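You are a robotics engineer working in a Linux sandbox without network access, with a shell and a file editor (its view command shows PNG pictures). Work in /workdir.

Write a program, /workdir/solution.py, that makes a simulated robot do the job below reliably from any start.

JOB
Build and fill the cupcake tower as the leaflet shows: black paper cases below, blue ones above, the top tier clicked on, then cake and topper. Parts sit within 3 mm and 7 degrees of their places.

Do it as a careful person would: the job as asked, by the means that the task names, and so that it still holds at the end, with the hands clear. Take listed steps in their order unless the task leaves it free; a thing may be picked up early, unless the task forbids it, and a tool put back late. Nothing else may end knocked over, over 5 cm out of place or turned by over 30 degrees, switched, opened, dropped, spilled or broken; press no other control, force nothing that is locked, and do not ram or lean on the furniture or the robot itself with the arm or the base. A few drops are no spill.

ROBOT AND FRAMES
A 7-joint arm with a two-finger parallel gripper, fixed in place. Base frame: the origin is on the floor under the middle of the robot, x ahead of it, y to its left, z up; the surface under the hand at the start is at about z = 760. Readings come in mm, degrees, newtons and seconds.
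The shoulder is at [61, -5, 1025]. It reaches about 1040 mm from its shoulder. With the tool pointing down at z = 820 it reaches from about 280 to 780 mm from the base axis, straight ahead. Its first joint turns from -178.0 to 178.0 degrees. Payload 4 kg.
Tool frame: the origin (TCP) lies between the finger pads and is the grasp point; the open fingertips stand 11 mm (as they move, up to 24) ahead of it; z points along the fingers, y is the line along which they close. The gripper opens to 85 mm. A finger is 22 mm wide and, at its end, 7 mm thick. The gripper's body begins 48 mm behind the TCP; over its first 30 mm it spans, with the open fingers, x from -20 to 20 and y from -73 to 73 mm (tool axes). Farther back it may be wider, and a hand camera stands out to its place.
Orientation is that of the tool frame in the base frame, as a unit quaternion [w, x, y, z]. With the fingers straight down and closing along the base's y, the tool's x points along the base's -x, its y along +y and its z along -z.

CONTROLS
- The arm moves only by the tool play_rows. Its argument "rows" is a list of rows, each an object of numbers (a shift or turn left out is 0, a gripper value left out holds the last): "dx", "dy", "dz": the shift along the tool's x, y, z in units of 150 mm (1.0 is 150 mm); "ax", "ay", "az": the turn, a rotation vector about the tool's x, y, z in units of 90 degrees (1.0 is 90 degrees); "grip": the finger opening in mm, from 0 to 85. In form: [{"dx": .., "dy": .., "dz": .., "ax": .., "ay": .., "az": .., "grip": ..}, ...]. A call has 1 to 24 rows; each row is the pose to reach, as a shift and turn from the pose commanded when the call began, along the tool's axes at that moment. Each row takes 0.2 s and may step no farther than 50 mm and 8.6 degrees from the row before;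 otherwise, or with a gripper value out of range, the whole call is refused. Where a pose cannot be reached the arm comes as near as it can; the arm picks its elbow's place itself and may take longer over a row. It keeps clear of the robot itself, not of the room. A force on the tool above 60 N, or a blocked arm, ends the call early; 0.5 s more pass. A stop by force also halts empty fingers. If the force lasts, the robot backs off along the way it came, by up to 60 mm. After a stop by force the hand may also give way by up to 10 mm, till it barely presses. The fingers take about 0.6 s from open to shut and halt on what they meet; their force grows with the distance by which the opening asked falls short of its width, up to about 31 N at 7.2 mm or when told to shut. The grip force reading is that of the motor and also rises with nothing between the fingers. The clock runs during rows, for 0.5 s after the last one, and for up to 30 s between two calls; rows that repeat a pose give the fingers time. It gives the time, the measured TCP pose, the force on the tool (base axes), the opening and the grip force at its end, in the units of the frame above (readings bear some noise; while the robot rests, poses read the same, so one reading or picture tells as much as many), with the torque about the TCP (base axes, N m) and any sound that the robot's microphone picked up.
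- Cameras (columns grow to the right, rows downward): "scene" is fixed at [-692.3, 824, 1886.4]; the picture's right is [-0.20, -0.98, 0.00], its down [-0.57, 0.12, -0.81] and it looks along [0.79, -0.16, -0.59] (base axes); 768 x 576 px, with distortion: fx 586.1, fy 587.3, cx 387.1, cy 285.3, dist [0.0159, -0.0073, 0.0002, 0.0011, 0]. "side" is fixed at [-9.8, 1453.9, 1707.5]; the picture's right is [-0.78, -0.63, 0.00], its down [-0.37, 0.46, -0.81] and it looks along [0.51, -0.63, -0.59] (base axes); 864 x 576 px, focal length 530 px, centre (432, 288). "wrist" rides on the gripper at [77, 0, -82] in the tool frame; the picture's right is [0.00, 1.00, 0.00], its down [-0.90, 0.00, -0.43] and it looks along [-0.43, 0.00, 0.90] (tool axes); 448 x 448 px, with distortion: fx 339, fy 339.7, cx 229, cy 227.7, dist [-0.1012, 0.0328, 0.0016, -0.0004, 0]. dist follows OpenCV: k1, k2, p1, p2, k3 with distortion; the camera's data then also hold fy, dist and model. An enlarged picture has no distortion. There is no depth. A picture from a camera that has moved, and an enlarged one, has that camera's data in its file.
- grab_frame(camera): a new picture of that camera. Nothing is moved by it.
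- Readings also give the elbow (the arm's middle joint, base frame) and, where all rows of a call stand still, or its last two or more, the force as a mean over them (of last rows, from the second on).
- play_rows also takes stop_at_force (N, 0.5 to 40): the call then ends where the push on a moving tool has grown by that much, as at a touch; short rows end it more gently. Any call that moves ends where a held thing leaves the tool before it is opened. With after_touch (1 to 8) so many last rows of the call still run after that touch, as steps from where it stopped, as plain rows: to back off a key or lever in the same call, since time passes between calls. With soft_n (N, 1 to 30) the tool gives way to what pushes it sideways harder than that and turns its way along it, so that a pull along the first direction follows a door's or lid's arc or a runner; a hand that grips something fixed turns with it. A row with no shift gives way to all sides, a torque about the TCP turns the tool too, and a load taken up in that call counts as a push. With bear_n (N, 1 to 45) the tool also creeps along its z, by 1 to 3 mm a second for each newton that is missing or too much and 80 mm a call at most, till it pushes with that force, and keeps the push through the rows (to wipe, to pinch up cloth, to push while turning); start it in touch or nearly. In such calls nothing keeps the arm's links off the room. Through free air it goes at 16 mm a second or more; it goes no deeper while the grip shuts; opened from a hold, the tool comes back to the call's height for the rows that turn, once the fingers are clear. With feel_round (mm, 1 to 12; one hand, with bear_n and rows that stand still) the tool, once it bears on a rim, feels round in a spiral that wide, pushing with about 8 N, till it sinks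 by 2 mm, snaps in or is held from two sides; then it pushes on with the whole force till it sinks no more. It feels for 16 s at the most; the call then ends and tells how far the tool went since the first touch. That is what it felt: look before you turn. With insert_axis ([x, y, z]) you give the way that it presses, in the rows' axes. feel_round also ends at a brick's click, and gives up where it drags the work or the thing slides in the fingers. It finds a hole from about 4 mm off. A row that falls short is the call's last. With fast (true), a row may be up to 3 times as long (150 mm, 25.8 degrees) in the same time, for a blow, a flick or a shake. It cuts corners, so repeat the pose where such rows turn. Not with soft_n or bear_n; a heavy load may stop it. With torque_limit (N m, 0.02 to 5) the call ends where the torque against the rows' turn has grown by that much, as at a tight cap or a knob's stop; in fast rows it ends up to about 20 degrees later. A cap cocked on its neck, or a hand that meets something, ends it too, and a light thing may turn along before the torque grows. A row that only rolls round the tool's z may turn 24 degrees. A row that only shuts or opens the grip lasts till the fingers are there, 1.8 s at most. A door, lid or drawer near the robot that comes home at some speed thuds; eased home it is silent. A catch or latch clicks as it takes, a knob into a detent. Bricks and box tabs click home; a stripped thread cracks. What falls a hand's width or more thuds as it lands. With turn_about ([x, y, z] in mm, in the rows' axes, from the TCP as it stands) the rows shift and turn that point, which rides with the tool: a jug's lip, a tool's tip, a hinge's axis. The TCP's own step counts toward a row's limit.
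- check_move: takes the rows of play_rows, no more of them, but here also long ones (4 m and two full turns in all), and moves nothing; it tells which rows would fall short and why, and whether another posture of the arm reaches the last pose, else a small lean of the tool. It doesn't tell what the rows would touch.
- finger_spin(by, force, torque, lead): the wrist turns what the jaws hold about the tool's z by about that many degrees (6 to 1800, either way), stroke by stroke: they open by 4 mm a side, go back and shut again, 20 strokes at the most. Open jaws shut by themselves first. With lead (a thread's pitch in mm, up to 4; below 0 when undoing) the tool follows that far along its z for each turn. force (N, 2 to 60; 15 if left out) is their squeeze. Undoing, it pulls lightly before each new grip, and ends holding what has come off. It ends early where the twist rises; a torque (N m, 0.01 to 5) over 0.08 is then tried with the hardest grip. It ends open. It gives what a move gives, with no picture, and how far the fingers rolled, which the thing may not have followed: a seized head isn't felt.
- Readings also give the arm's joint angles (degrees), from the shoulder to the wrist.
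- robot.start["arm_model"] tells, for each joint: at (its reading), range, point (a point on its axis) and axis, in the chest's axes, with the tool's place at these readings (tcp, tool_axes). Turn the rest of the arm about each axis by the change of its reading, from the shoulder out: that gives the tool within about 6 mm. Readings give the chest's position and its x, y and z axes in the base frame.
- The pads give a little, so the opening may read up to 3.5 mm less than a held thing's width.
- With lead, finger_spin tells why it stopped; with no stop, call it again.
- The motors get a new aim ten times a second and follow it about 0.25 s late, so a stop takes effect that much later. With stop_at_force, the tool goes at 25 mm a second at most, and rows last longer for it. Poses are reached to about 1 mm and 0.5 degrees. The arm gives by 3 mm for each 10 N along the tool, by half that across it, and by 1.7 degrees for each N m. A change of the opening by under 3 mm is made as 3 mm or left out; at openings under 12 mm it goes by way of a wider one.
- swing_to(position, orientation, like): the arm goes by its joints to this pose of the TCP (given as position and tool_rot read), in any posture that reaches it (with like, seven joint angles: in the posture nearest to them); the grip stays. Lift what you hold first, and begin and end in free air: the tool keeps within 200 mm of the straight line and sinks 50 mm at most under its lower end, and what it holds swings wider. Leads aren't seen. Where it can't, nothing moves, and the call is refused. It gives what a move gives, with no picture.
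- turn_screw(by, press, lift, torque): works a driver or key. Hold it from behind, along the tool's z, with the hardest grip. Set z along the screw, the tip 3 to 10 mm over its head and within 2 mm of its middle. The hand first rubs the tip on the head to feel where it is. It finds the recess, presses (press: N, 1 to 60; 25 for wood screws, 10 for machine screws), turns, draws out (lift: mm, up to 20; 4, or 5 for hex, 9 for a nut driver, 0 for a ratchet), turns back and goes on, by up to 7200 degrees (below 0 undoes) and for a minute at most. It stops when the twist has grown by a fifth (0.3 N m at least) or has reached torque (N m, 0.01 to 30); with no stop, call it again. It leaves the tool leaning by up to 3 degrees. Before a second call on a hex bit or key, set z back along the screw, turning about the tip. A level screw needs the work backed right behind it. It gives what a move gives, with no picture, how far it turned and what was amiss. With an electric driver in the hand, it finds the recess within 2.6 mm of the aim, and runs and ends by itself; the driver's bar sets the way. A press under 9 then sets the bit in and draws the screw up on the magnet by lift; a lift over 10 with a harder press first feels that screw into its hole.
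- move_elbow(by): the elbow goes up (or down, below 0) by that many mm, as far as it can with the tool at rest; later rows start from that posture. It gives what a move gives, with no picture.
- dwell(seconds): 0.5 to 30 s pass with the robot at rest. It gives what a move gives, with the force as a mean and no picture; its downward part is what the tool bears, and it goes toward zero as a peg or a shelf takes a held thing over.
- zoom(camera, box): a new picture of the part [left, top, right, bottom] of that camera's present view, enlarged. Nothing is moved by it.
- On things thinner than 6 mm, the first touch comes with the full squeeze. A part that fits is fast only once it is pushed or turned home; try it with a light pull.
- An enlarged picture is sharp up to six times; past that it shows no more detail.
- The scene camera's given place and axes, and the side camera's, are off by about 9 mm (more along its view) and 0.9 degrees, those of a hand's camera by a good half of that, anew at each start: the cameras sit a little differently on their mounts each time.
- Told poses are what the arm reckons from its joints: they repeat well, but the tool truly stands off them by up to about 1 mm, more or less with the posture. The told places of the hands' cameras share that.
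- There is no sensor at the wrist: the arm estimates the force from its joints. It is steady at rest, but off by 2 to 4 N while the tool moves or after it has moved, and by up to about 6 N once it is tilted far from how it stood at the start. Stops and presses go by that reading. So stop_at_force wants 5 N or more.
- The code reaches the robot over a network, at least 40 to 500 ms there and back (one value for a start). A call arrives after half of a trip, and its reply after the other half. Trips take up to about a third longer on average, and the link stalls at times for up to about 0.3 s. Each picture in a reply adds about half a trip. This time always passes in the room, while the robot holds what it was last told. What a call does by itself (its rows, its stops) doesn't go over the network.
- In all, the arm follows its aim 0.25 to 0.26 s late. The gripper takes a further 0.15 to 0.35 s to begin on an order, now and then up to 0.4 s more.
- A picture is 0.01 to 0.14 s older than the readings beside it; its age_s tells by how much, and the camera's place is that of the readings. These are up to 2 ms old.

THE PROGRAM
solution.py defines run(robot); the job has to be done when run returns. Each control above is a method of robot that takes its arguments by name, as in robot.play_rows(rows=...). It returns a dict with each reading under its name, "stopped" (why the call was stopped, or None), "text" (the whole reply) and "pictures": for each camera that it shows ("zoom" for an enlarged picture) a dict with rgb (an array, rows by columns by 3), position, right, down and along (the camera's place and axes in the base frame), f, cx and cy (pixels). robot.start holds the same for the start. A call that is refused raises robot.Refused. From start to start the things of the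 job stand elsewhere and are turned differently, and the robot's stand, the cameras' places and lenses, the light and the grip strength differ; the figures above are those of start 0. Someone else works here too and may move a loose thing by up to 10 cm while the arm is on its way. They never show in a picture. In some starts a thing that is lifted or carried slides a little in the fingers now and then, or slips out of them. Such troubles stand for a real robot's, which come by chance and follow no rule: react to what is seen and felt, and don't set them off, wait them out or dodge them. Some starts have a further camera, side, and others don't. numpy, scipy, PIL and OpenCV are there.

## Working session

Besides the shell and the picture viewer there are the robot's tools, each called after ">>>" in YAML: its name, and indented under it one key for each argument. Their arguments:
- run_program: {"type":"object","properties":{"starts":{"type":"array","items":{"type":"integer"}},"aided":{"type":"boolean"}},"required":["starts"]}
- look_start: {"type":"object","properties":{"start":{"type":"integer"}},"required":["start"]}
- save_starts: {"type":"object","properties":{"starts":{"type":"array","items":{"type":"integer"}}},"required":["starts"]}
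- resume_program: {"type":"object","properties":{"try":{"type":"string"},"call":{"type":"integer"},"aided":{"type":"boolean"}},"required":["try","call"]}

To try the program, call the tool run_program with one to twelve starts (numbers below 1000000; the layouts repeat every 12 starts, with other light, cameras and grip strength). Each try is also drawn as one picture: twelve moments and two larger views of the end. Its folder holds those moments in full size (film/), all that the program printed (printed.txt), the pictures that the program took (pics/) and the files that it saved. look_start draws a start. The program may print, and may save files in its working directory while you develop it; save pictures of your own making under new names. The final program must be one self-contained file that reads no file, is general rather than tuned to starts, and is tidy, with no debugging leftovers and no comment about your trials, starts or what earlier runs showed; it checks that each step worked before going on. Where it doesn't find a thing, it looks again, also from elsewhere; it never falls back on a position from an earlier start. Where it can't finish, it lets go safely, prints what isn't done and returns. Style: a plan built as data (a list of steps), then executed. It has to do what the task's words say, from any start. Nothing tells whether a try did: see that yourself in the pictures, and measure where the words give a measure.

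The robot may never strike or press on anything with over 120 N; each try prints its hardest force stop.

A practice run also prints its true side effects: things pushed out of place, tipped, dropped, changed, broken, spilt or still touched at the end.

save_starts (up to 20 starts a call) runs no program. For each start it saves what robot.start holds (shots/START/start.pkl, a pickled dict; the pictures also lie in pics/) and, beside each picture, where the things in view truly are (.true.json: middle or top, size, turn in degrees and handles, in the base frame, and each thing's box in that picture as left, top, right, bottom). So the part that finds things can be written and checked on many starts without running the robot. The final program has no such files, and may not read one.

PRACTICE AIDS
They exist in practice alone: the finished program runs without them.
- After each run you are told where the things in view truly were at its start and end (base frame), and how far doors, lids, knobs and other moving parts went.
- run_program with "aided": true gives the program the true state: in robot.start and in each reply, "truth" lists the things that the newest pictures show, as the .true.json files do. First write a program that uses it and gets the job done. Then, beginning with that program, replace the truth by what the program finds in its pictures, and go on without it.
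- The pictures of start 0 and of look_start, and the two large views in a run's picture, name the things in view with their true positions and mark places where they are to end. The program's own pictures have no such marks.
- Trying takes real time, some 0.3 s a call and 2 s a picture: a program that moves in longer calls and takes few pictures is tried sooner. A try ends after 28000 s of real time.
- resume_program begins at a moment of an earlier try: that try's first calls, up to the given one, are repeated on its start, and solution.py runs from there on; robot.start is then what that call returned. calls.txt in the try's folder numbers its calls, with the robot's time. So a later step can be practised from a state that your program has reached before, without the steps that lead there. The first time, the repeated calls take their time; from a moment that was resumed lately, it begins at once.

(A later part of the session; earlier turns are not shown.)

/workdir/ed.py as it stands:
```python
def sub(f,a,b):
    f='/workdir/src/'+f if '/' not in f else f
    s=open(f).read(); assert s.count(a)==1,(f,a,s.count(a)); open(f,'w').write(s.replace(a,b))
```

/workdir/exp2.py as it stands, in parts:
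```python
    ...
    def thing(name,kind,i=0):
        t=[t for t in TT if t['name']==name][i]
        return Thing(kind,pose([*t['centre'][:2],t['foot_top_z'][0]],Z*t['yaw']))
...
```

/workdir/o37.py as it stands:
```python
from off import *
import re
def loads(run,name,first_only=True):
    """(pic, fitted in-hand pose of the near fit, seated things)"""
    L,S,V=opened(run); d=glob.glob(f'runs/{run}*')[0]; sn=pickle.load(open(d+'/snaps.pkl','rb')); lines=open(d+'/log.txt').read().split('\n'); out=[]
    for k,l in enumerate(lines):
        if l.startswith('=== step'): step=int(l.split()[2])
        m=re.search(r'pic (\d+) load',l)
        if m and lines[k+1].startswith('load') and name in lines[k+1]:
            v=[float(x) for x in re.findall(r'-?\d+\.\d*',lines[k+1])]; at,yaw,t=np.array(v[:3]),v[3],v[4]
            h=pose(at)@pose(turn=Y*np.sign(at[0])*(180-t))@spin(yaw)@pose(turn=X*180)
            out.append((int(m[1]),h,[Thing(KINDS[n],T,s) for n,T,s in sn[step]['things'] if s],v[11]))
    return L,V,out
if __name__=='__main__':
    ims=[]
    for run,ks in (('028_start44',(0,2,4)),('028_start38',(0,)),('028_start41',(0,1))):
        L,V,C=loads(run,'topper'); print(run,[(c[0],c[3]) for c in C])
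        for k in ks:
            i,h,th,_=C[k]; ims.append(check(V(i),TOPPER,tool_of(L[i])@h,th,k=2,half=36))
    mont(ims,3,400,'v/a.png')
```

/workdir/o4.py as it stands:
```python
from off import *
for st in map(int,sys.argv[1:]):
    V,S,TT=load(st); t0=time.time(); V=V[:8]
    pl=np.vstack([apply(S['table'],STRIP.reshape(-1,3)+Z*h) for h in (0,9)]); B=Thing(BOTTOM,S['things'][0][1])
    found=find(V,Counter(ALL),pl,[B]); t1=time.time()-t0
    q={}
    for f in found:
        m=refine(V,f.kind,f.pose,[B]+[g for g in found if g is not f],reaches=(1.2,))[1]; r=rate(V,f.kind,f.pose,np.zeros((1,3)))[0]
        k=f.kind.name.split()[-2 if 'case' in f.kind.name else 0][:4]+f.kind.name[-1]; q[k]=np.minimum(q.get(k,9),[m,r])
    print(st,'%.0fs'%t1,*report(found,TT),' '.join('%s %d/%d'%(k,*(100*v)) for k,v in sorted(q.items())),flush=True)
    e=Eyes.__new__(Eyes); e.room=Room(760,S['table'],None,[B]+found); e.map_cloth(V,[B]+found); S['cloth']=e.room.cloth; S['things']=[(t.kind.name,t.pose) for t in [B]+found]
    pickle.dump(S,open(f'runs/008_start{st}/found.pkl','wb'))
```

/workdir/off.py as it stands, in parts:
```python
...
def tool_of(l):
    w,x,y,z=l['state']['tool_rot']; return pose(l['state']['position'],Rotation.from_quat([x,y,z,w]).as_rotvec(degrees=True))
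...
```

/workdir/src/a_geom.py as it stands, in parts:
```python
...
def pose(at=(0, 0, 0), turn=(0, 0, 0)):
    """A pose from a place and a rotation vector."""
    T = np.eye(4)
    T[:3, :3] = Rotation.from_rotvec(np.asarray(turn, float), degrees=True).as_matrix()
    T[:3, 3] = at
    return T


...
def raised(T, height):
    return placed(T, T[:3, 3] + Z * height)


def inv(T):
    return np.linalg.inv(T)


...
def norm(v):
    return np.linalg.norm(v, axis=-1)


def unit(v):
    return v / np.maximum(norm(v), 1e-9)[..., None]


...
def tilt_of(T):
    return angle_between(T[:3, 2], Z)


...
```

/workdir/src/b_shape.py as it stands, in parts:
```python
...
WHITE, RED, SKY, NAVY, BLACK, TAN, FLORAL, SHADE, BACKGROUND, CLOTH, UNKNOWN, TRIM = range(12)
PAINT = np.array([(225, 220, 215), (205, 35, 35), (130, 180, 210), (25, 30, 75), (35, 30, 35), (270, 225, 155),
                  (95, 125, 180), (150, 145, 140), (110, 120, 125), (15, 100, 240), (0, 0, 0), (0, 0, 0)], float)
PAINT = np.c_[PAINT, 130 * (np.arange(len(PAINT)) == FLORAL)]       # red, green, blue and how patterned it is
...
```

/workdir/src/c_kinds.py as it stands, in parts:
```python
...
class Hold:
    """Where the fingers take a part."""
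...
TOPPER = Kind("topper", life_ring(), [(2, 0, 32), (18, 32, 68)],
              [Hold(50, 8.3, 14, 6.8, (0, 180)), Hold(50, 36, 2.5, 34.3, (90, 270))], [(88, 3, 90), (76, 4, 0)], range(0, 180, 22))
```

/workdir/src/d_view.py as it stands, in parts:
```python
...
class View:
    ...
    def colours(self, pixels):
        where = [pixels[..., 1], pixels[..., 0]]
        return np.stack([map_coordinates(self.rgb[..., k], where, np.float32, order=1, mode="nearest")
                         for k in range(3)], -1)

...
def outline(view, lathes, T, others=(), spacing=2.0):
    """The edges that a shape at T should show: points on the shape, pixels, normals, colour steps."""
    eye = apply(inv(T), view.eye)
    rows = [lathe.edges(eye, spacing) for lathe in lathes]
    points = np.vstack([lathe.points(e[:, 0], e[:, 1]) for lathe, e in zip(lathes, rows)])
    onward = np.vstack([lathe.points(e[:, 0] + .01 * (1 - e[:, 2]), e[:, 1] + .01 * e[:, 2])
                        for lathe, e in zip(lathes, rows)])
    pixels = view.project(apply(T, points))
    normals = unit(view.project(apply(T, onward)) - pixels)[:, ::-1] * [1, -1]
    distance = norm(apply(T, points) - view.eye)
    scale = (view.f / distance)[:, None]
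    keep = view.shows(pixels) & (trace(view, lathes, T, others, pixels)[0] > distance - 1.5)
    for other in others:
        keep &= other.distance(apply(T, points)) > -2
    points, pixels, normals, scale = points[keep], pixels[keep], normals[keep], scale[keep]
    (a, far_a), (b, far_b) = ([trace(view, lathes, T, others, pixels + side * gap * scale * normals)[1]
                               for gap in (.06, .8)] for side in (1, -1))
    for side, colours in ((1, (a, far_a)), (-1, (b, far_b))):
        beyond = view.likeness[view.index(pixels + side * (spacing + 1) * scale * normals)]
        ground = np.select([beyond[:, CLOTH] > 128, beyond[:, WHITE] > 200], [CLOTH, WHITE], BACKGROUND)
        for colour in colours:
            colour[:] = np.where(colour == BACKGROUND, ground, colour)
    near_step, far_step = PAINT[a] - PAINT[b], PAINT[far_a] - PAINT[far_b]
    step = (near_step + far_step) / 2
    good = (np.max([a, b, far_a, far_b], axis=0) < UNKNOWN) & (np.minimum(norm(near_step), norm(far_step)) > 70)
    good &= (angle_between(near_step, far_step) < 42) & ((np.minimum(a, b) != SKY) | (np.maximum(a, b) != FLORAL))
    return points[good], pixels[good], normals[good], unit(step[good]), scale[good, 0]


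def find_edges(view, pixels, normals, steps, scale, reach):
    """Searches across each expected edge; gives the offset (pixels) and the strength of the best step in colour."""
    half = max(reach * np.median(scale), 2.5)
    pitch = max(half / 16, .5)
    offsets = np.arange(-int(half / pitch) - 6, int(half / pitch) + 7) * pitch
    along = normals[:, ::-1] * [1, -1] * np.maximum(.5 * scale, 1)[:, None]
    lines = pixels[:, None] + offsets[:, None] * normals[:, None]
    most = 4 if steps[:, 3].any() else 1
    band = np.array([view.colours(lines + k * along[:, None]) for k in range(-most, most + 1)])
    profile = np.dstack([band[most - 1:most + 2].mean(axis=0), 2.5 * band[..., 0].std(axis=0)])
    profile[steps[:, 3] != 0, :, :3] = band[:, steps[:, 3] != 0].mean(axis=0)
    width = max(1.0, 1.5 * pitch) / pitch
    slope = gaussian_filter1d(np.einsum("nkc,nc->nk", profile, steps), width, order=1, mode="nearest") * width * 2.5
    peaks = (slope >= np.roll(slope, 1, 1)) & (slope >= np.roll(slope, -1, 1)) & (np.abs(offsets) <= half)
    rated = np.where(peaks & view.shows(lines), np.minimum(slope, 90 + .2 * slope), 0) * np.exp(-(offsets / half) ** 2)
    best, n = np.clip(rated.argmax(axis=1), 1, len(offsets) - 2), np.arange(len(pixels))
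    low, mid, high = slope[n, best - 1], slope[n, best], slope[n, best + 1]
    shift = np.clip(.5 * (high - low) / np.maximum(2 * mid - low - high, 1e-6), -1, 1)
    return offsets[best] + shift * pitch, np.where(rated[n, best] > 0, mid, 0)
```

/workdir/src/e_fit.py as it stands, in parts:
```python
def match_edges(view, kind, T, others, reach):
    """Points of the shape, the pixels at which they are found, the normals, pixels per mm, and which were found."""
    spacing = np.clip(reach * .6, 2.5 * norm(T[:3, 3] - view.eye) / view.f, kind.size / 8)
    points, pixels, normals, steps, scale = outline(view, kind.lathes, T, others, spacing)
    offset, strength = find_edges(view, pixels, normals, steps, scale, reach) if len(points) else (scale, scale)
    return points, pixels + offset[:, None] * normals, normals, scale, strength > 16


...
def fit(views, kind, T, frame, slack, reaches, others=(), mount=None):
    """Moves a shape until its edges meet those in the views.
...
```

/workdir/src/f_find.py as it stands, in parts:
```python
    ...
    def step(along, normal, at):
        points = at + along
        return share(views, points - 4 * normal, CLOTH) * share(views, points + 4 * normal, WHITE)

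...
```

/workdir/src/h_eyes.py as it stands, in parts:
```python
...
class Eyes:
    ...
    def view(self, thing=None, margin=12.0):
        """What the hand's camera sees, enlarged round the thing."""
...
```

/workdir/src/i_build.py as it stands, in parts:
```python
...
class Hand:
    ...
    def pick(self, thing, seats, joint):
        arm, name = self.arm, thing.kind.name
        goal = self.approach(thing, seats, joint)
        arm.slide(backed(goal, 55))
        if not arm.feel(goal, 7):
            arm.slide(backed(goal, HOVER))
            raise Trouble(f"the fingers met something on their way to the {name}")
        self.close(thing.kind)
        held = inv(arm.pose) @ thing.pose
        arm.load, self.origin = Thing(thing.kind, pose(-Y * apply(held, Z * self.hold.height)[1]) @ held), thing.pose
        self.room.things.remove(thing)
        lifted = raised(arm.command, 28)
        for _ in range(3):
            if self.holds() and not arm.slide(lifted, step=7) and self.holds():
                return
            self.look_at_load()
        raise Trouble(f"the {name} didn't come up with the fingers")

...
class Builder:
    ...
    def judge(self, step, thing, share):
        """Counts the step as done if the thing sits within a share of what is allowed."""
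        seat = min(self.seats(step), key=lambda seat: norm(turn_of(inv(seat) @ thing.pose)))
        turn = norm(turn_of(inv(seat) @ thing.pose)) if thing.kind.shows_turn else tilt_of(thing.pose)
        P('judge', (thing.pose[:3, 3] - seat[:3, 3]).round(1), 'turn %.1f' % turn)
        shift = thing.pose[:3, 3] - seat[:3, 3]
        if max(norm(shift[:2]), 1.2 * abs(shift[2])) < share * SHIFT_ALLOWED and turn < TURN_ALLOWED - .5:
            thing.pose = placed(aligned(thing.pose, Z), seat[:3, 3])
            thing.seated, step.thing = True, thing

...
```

```bash
cd /workdir; export OMP_NUM_THREADS=1 OPENBLAS_NUM_THREADS=1; cat > /tmp/e.py <<'EOF'
from ed import sub
d='src/d_view.py'; b='src/i_build.py'; c='src/c_kinds.py'
sub(d,'''    step = (near_step + far_step) / 2
''','''    wood_step = np.subtract(*(PAINT[np.where(colour == BACKGROUND, TAN, colour)] for colour in (a, b)))
    steps = np.stack([unit(near_step + far_step), .7 * unit(wood_step)], 1)     # wood may be brighter than a shaded part
    lit = np.maximum(*(view.colours(pixels + side * scale * normals).max(axis=1) for side in (1, -1))) > 40
''')
sub(d,'''    good = (np.max([a, b, far_a, far_b], axis=0) < UNKNOWN) &''','''    good = lit & (np.max([a, b, far_a, far_b], axis=0) < UNKNOWN) &''')
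sub(d,'unit(step[good])','steps[good]')
sub(d,'''    most = 4 if steps[:, 3].any() else 1
''','''    patterned = steps[:, 0, 3] != 0
    most = 4 if patterned.any() else 1
''')
sub(d,'''    profile[steps[:, 3] != 0, :, :3] = band[:, steps[:, 3] != 0].mean(axis=0)''','''    profile[patterned, :, :3] = band[:, patterned].mean(axis=0)''')
sub(d,'''gaussian_filter1d(np.einsum("nkc,nc->nk", profile, steps), width, order=1, mode="nearest") * width * 2.5''',
'''gaussian_filter1d(np.einsum("nkc,nsc->snk", profile, steps), width, order=1, mode="nearest").max(axis=0) * width * 2.5''')
sub(c,'Hold(50, 8.3, 14, 6.8, (0, 180)), Hold(50, 36, 2.5, 34.3, (90, 270))','Hold(50, 8.3, 14, 3, (0, 180)), Hold(50, 36, 2.5, 31, (90, 270))')
sub(b,'''        lifted = raised(arm.command, 28)
''','''        in_stand = thing.kind is TOPPER and tilt_of(thing.pose) < 12
        lifted = pose(28 * (thing.pose[:3, 2] if in_stand else Z)) @ arm.command
''')
sub(b,'max(norm(shift[:2]), 1.2 * abs(shift[2]))','max(norm(shift[:2]), 1.2 * shift[2], -shift[2] / 2)')
EOF
python3 /tmp/e.py
cat > o39.py <<'EOF'
from o37 import *
np.set_printoptions(suppress=True,linewidth=200,precision=1)
for run in ('028_start44','028_start38','028_start41','027'):
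    L,V,C=loads(run,'topper')
    for i,h,th,m in C:
        tl=tool_of(L[i]); v=V(i); o=[]
        for z,sl,re in ((0,[.8, .4, 2.5, .7, 2.5, 1.5], (4, 2, 1, 1)),(0,[4, .5, 8, 1, 10, 4], (13, 8, 4, 2, 1)),(7,[1.5, .4, 4, .7, 4, 1.5], (6,4, 2, 1, 1)),(-7,[1.5, .4, 4, .7, 4, 1.5], (6,4, 2, 1, 1))):
            T,met,_=fit([v],TOPPER,pose(-Z*z)@tl@h,tl@pose(Z*5),sl,re,th); G=inv(tl)@T; o.append('%.2f/%d (%.1f %.1f)'%(met,len(match_edges(v,TOPPER,T,th,1)[0]),*(G[:3,3]-h[:3,3])[::2]))
        print(i,m,*o)
EOF
(python3 o39.py > /tmp/a.txt 2>&1 &  python3 o4.py 24 26 29 31 32 35 > /tmp/b.txt 2>&1; wait); cat /tmp/a.txt /tmp/b.txt| sed -E "s/'top z[^']*',? ?//"
```

```text
130 0.49 0.51/50 (0.0 0.1) 0.52/50 (-0.2 0.5) 0.13/55 (1.1 7.4) 0.14/65 (0.7 -8.9)
131 0.5 0.49/49 (0.0 -0.0) 0.48/49 (-0.4 0.7) 0.16/52 (0.5 6.8) 0.15/61 (0.8 -8.9)
147 0.23 0.26/31 (0.5 -0.2) 0.16/69 (6.0 -2.2) 0.74/72 (1.4 10.4) 0.26/36 (-0.4 -6.4)
148 0.3 0.25/32 (0.4 0.1) 0.20/46 (2.5 -1.7) 0.27/64 (2.6 7.2) 0.36/40 (-0.1 -6.3)
164 0.44 0.48/50 (0.1 0.1) 0.52/47 (0.1 0.3) 0.14/55 (-0.2 7.9) 0.17/71 (0.9 -8.6)
166 0.0 nan/8 (0.0 0.0) nan/9 (0.5 -0.1) nan/10 (-3.4 6.1) nan/8 (3.4 -6.1)
167 0.45 0.46/29 (0.0 -0.0) 0.33/24 (-2.7 1.4) 0.55/29 (-2.9 5.9) 0.15/25 (3.4 -4.3)
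168 0.74 0.75/55 (-0.0 0.1) 0.88/49 (-0.3 0.6) 0.61/56 (-1.9 4.0) 0.51/46 (2.1 -4.5)
184 0.48 0.51/51 (0.0 0.2) 0.49/51 (-0.4 0.8) 0.13/50 (0.8 7.1) 0.16/65 (0.6 -8.5)
185 0.46 0.49/51 (0.0 0.1) 0.50/51 (-0.5 0.9) 0.15/55 (0.9 7.3) 0.16/67 (0.7 -8.6)
201 0.47 0.46/49 (0.2 0.1) 0.47/50 (-0.4 0.9) 0.13/58 (-0.1 7.6) 0.17/66 (0.7 -8.9)
202 0.47 0.45/51 (0.1 0.0) 0.51/50 (-0.1 0.7) 0.12/61 (1.2 7.9) 0.15/70 (1.1 -8.7)
218 0.51 0.48/50 (0.4 0.3) 0.46/49 (0.7 -0.0) 0.24/50 (-2.5 6.1) 0.15/60 (0.0 -8.8)
220 0.44 0.53/31 (0.4 0.3) 0.67/35 (1.6 0.3) 0.19/44 (1.2 7.7) 0.22/37 (-1.3 -8.6)
221 0.46 0.53/50 (0.3 0.1) 0.51/48 (0.5 -0.3) 0.27/55 (-2.8 6.6) 0.20/66 (0.3 -8.7)
222 0.49 0.55/50 (0.4 -0.1) 0.53/51 (0.6 -0.5) 0.17/65 (0.9 8.2) 0.21/60 (-0.0 -8.9)
131 0.64 0.80/45 (0.5 -0.0) 0.76/46 (0.6 -0.1) 0.74/46 (0.2 0.6) 0.00/28 (-0.0 -7.0)
133 0.7 0.65/23 (-0.2 0.0) 0.70/23 (-0.6 0.2) nan/6 (0.1 7.0) 0.00/19 (-0.1 -7.0)
134 0.65 0.67/24 (-0.2 0.1) 0.61/24 (-0.4 0.1) nan/9 (0.2 6.5) 0.24/24 (0.2 -6.7)
108 0.68 0.72/31 (0.1 0.2) 0.69/31 (0.3 -0.3) 0.37/39 (-1.5 2.9) 0.67/21 (3.0 -5.4)
110 0.94 0.90/19 (-0.2 0.1) 0.88/21 (-0.3 -0.0) nan/6 (0.1 7.0) nan/7 (-0.1 -7.0)
111 0.8 0.71/14 (-0.3 0.0) 0.89/17 (-1.9 1.0) nan/6 (0.1 7.0) 0.50/12 (0.0 -6.9)
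3 0.69 0.78/41 (0.6 -0.2) 0.73/39 (0.7 -0.4) 0.59/38 (-0.0 1.0) 0.21/24 (2.2 -6.0)
5 0.67 0.64/22 (0.1 -0.1) 0.68/22 (0.2 -0.0) nan/6 (0.0 7.0) nan/10 (-0.0 -7.0)
6 0.67 0.61/23 (0.1 -0.2) 0.65/24 (-1.4 0.4) nan/11 (-0.1 6.7) 0.38/21 (-0.2 -7.0)
24 18s [] [] blace 63/79 bluee 70/83 bluer 72/89 cakee 89/89 middr 77/93 redr 70/88 toppr 62/88 topr 83/93
26 26s [' blue case=mini van d3 t79/81'] [] blace 58/65 bluee 68/78 bluer 90/80 cakee 91/88 middr 84/91 redr 93/83 toppr 77/86 topr 89/88
29 34s [] [] blace 66/81 bluee 66/71 bluer 62/79 cakee 84/83 middr 56/91 redr 59/85 toppr 54/87 topr 72/82
31 16s [] [] blace 73/76 bluee 69/80 bluer 72/85 cakee 77/82 middr 87/95 redr 84/85 toppr 68/84 topr 88/89
32 20s ['ded pillar=blue ban d0 t89/90'] [] blace 61/75 bluee 73/69 bluer 76/78 cakee 80/83 middr 77/89 redr 70/87 toppr 66/86 topr 72/87
35 20s ['ded pillar=red band d0 t89/90'] [] blace 75/75 bluee 79/81 bluer 87/86 cakee 91/91 middr 84/92 redr 91/89 toppr 69/88 topr 82/85
```

```bash
cd /workdir && wc -l src/*.py && cat build.py ed.py resume.py dev.py exp7.py
```

```text
  104 src/a_geom.py
   76 src/b_shape.py
  119 src/c_kinds.py
  157 src/d_view.py
   90 src/e_fit.py
  135 src/f_find.py
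  220 src/g_arm.py
  162 src/h_eyes.py
  494 src/i_build.py
 1557 total
import glob,sys
s=''.join(open(f).read() for f in sorted(glob.glob('/workdir/src/*.py')))
for f in sys.argv[1:]: s+='\n\n'+open(f).read()
open('/workdir/solution.py','w').write(s.rstrip()+'\n')
def sub(f,a,b):
    f='/workdir/src/'+f if '/' not in f else f
    s=open(f).read(); assert s.count(a)==1,(f,a,s.count(a)); open(f,'w').write(s.replace(a,b))
# python3 resume.py RUN STEP [extra python line]: builds a solution.py that goes on from that step; prints the call number
import sys,glob,pickle,base64,zlib,subprocess
d=glob.glob(f'/workdir/runs/{sys.argv[1]}*')[0]; i=int(sys.argv[2]); S=pickle.load(open(d+'/snaps.pkl','rb'))[i]
open('/tmp/res.py','w').write('RESUME=%r\n'%base64.b64encode(zlib.compress(pickle.dumps((i,S))))+'\n'.join(sys.argv[3:])+'\n')
subprocess.run(['python3','/workdir/build.py','/workdir/dev.py','/workdir/exp7.py','/tmp/res.py']); print(d,'call',S['n'])
# ---- development helpers (not part of the final program)
import pickle, time as _time
_LOG=[]
def P(*a):
    with open('log.txt','a') as f: f.write(' '.join(str(x) for x in a)+'\n')
class Spy:
    """logs every call and keeps the pictures"""
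    def __init__(s,robot): s._r=robot; s.start=robot.start; s.Refused=robot.Refused; s.state=robot.start; s.truth=robot.start.get('truth'); s.n=0
    def __getattr__(s,name):
        def call(**kw):
            r=getattr(s._r,name)(**kw); s.n+=1
            if r.get('truth'): s.truth=r['truth']
            if 'position' in r:
                s.state=r
                extra=[l for l in r['text'].split('\n') if l.split(':')[0] not in ('clock','position','tool_rot','ft_force','ft_torque','opening','grip_force','joint angles','elbow','chest position','chest axes') and not l.startswith('joints allow')]
                o={k:v for k,v in kw.items() if k!='rows'}
                g=kw['rows'][-1].get('grip') if 'rows' in kw else None
                P('  #%d'%s.n,name[:4],len(kw.get('rows',[])),'g=%.1f'%g if g is not None else '',o or '',r['clock'],r['position'],'j',[int(round(x)) for x in r['joint angles']],'F',r['ft_force'],'o',r['opening'],r['grip_force'],r['stopped'] or '',extra or '')
            elif r['pictures']:
                pic=list(r['pictures'].values())[0]
                _LOG.append(dict(n=s.n,tag=TAG[0],pic=pic,state={k:v for k,v in s.state.items() if k not in('pictures','truth','arm_model')},truth=r.get('truth')))
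                P('  #%d'%s.n,'pic',len(_LOG)-1,TAG[0],kw.get('box'))
            else: P('  #%d'%s.n,name,r['text'][:200])
            return r
        return call
    def save(s): pickle.dump(_LOG,open('log.pkl','wb'))
TAG=['']
def sh(T): return f'{T[:3,3].round(1)} y{bearing(T[:3,0]):.1f} t{tilt_of(T):.1f}'
def DEBUG(what,name,T,T0,met,rt):
    D=inv(T0)@T; P(what,name[-12:],sh(T),'d',(T[:3,3]-T0[:3,3]).round(1),turn_of(T@inv(T0)).round(1),'met %.2f rate %.2f'%(met,rt))
def dump(b): pickle.dump(dict(mount=b.eyes.mount,white=b.eyes.white,table=b.room.table,cloth=b.room.cloth,things=[(t.kind.name,t.pose) for t in b.room.things]),open('state.pkl','wb'))
KINDS={k.name:k for k in (BOTTOM,MIDDLE,TOP,CAKE,RED_PILLAR,BLUE_PILLAR,TOPPER,CHOCOLATE,VANILLA)}
_SNAPS={}
def snap(b,i):
    """the builder's state before step i, for resume_program"""
    r=b.robot; th=b.room.things
    _SNAPS[i]=dict(n=r.n,mount=b.eyes.mount,white=b.eyes.white,table=b.room.table,level=b.room.level,cloth=None if b.room.cloth is None else b.room.cloth.astype(np.float16),
        things=[(t.kind.name,t.pose,t.seated) for t in th],done=[th.index(s.thing) if s.thing else None for s in b.plan],
        start={k:v for k,v in r.start.items() if k in('arm_model','chest position')},wrist={k:(v if k!='rgb' else v.shape) for k,v in b.eyes.wrist.items()})
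    pickle.dump(_SNAPS,open('snaps.pkl','wb'))
def restore(robot,S):
    robot.start=dict(robot.start,**S['start']); robot.start['pictures']={'wrist':dict(S['wrist'],rgb=np.zeros(S['wrist']['rgb'],np.uint8))}; robot.n=S['n']
    b=Builder(robot,make_plan()); b.eyes.mount,b.eyes.white=S['mount'],S['white']; b.room.table,b.room.level,b.room.cloth=S['table'],S['level'],S['cloth'].astype(float)
    b.room.things=[Thing(KINDS[n],T,s) for n,T,s in S['things']]
    for s,k in zip(b.plan,S['done']): s.thing=None if k is None else b.room.things[k]
    return b
SKIP=(); RESUME=None; LAST=99
def run(robot):
    robot=Spy(robot)
    if RESUME:
        import base64,zlib
        first,S=pickle.loads(zlib.decompress(base64.b64decode(RESUME))); b=restore(robot,S); dump(b)
    else: first,b=0,Builder(robot,make_plan())
    try:
        for i,step in enumerate(b.plan):
            if i<first or i in SKIP or i>LAST: continue
            snap(b,i); P('=== step',i,step.kind.name,'call',robot.n); f=b.carry_out(step)
            if i==0: dump(b)
            if f: b.hand.let_go(); P('FAILED',f); print('FAILED',i,f); break
        else: print('DONE')
    finally: robot.save()
```

```bash
cd /workdir && cat src/h_eyes.py
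```

```text
# ---------------------------------------------------------------- looking

class Eyes:
    """Takes pictures, and keeps the room's things where the pictures show them."""

    def __init__(self, robot, arm, room):
        self.robot, self.arm, self.room = robot, arm, room
        self.mount, self.white = np.eye(4), None
        self.wrist = robot.start["pictures"]["wrist"]
        self.outlooks = itertools.cycle([(50, 33), (105, 20), (25, 36), (75, 38), (125, 25)])

    def picture(self, camera, box):
        return self.robot.zoom(camera=camera, box=[int(edge) for edge in box])["pictures"]["zoom"]

    def view(self, thing=None, margin=12.0):
        """What the hand's camera sees, enlarged round the thing."""
        size = np.array(self.wrist["rgb"].shape[1::-1])
        box, blur = (0, 0, *size), 4.0
        if thing is not None:
            p = apply(inv(self.arm.pose @ LENS @ self.mount), thing.middle)
            half = int(np.clip(self.wrist["f"] * (thing.kind.size + margin) / p[2], 40, size.min() / 2))
            centre = np.clip([self.wrist["cx"], self.wrist["cy"]] + self.wrist["f"] * p[:2] / p[2], half, size - half)
            box, blur = (*(centre - half), *(centre + half)), 2.3 * size[0] / (thing.kind.size + margin)
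        fingers = [apply(self.arm.pose, corners) for corners in finger_corners(self.arm.opening)]
        return View(self.picture("wrist", box), self.mount, fingers, self.white, blur)

    def aim(self, target, turn, slant, distance):
        """Brings the camera to look at the target, so far off the vertical, and turned from looking away from the robot."""
        yaw = bearing(target - self.arm.shoulder) + turn
        upright = tool((0, 0, 0), yaw, heading(yaw - 90) * (slant - angle_between(LENS[:3, 2], Z)))
        camera = upright @ LENS
        for farther in (0, 60, -60, 120, -120):
            goal = self.arm.within_reach(placed(upright, target - (distance + farther) * camera[:3, 2] - camera[:3, 3]))
            if self.room.clearance([goal], self.arm.balls(WIDE))[0] > 20 and self.arm.route(goal) is not None:
                self.arm.travel(goal)
                if self.arm.opening < 50:
                    self.arm.grip(WIDE)
                return True
        return False

    def views_from(self, stations, thing=None):
        return [self.view(thing) for station in stations if self.aim(*station)]

    def places_to_try(self):
        """Where the fixed cameras show something like the bottom tier; then all round."""
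        level = Z * self.room.level
        places = around(level + self.arm.shoulder * [1, 1, 0], 900, 10)
        places = places[(norm(places - level) > 250) & (places[:, 0] > -200)]
        for camera, picture in self.robot.start["pictures"].items():
            if camera != "wrist":
                views = [View(self.picture(camera, (0, 0, *picture["rgb"].shape[1::-1])))]
                yield from (T[:3, 3] for T in guesses(views, BOTTOM, places, True, 2))
        yield from (level + 600 * heading(angle) for angle in (45, 15, -15, -45, 75, -75))

    def find_table(self):
        """Finds the bottom tier and the leaflet; the tier also tells how the camera sits on the hand."""
        for place in self.places_to_try():
            for _ in range(2):
                first = self.views_from([(place + Z * 28, -70, 25, 420)])
                for T in guesses(first, BOTTOM, around(place, 220, 8), True, 1):
                    self.white, place = first[0].white, T[:3, 3]
                    if refine(first, BOTTOM, T, [], (15, 15, 15, 1, 1, 8), (14, 8, 4, 2))[1] > .4:
                        tier = self.calibrate(T)
                        if tier is not None:
                            return tier
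        raise Trouble("the bottom tier is not to be seen")

    def calibrate(self, T):
        target = T[:3, 3] + Z * 28
        views = self.views_from([(target, *station) for station in (
            (-90, 40, 340), (-90, 25, 210), (-140, 5, 330), (180, 0, 330), (160, 25, 210), (140, 15, 330), (90, 35, 340), (60, 25, 210))])
        T, met, mount = fit(views, BOTTOM, T, T, [15, 15, 10, 0, 0, 8], (18, 10, 5, 2.5, 1.2), mount=self.mount)
        table, clear = leaflet_foot(views, T[:3, 3])
        if len(views) < 4 or met < .6 or clear < .4:
            return None
        self.mount, self.room.level, self.room.table = mount, T[2, 3], table
        T = T @ spin(60 * peg_scores(views, T @ pose(Z * 36), (0, 60, 120)).argmax())
        return Thing(BOTTOM, T @ spin(180 * (T[:3, 1] @ table[:3, 1] < 0)), seated=True)

    def survey(self, kinds):
        """Looks over the table for loose parts of these kinds, from more sides while some are missing."""
        room, views = self.room, []
        loose, seated = ([thing for thing in room.things if thing.seated == state] for state in (False, True))
        places = np.vstack([apply(room.table, STRIP.reshape(-1, 3) + Z * z) for z in (0, BOARD)])
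        targets = [apply(room.table, [x, -170, 20]) for x in (-440, -160, 160, 440)]
        for turn, slant in itertools.islice(self.outlooks, 2):
            views += self.views_from([(target, turn, slant, 400) for target in targets] +
                                     [(target, -turn, slant, 400) for target in targets[::-1]])
            found = find(views, Counter(kinds), places, seated, loose)
            if len(found) == len(kinds):
                break
        self.map_cloth(views, seated + found)
        for tier in (thing for thing in seated if thing.kind in (BOTTOM, MIDDLE) and len(found) < len(kinds)):
            radius, _, top = tier.kind.solids[0]
            for view in views:
                view.likeness[view.covered(tier.hull()), BACKGROUND] = 255
            missing = Counter(kinds) - Counter(thing.kind for thing in found)
            found += find(views, missing, around(apply(tier.pose, Z * (top - 2)), radius, GRID), seated + found)
        room.things = seated + found

    def map_cloth(self, views, things):
        points, views = apply(self.room.table, STRIP + Z * BOARD / 2), [copy.copy(view) for view in views]
        for view in views:
            view.open = view.open * ~np.any([view.covered(thing.hull(3)) for thing in things], axis=0)
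        unseen = ~np.any([view.shows(view.project(points)) for view in views], axis=0)
        nearest = tuple(distance_transform_edt(unseen, return_distances=False, return_indices=True))
        self.room.cloth = GRID * (distance_transform_edt(np.pad(share(views, points, CLOTH)[nearest] > .5, 1))[1:-1, 1:-1] - .5)

    def measure(self, thing, views, slack, reaches=(6, 3, 1.5, 1)):
        """Fits a thing anew; tells whether it was there (None if it is hidden). Of a seated one only the edges count."""
        others = [other for other in self.room.things + self.arm.carried() if other is not thing]
        T, met = refine(views, thing.kind, thing.pose, others, slack, reaches)
        seen = met > .55 and (thing.seated or rate(views, thing.kind, T, np.zeros((1, 3)), False, 41)[0] > .45)
        DEBUG('measure', thing.kind.name, T, thing.pose, met, rate(views, thing.kind, T, np.zeros((1, 3)), False, 41)[0])
        if seen:
            thing.pose = T
        return None if np.isnan(met) else bool(seen)

    def inspect(self, thing, views=()):
        """Measures a thing from two sides, taking the views that are lacking; tells whether it was there."""
        others = [other for other in self.room.things if other is not thing]

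        def worth(turn):
            toward = heading(bearing(thing.middle - self.arm.shoulder) + turn)
            sight = thing.middle + np.arange(30, 200, 10)[:, None] * unit(Z - toward)
            across = [abs(np.cross(toward, heading(bearing(thing.middle - view.eye)))[2]) for view in views]
            return min([20] + [other.distance(sight).min() for other in others]) + 12 * sum(across)

        views, turns = list(views), [-45, 45, -70, 70, -95, 95, -125, 125]
        while turns and len(views) < 2:
            turn = max(turns, key=worth)
            turns.remove(turn)
            views += self.views_from([(thing.middle, turn, 45 if abs(turn) < 100 else 30, 240 + thing.kind.size)], thing)
        return (self.measure(thing, views, (3, 3, 3, 4, 4, 4), (5, 2.5, 1.2, 1)) or
                self.measure(thing, views, (6, 6, 8, 8, 8, 10), (13, 8, 4, 2, 1)))

    def measure_load(self, squash, swings):
        """Sees how the held part, which may be squashed or swung, sits in the fingers; gives the view if it is there."""
        arm = self.arm
        held = arm.carried()[0]
        views = [self.view(held, 18)]
        pads = arm.pose @ pose(Z * 5)
        squashing = arm.pose @ np.diag([1, squash, 1, 1]) @ inv(arm.pose)
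        others = [other for other in self.room.things if norm(other.middle - held.middle) < 220]

        def attempt(swing, slack, reaches):
            start = squashing @ nudged(held.pose, pads, [0, 0, 0, 0, swing, 0])
            T, met, _ = fit(views, held.kind, start, pads, slack, reaches, others)
            DEBUG('load %d' % swing, held.kind.name, inv(arm.pose) @ mended(inv(squashing) @ T), arm.load.pose, met, 0)
            return met, mended(inv(squashing) @ T)

        met, T = attempt(0, [.8, .4, 2.5, .7, 2.5, 1.5], (4, 2, 1, 1))
        for swing in swings:
            if met < (.65 if swing else .8):
                slid = attempt(swing, [4, .5, 8, 1, 10, 4], (13, 8, 4, 2, 1))
                met, T = slid if slid[0] > met + .12 else (met, T)
        if met < .5:
            return None
        arm.load.pose = inv(arm.pose) @ T
        return views
```

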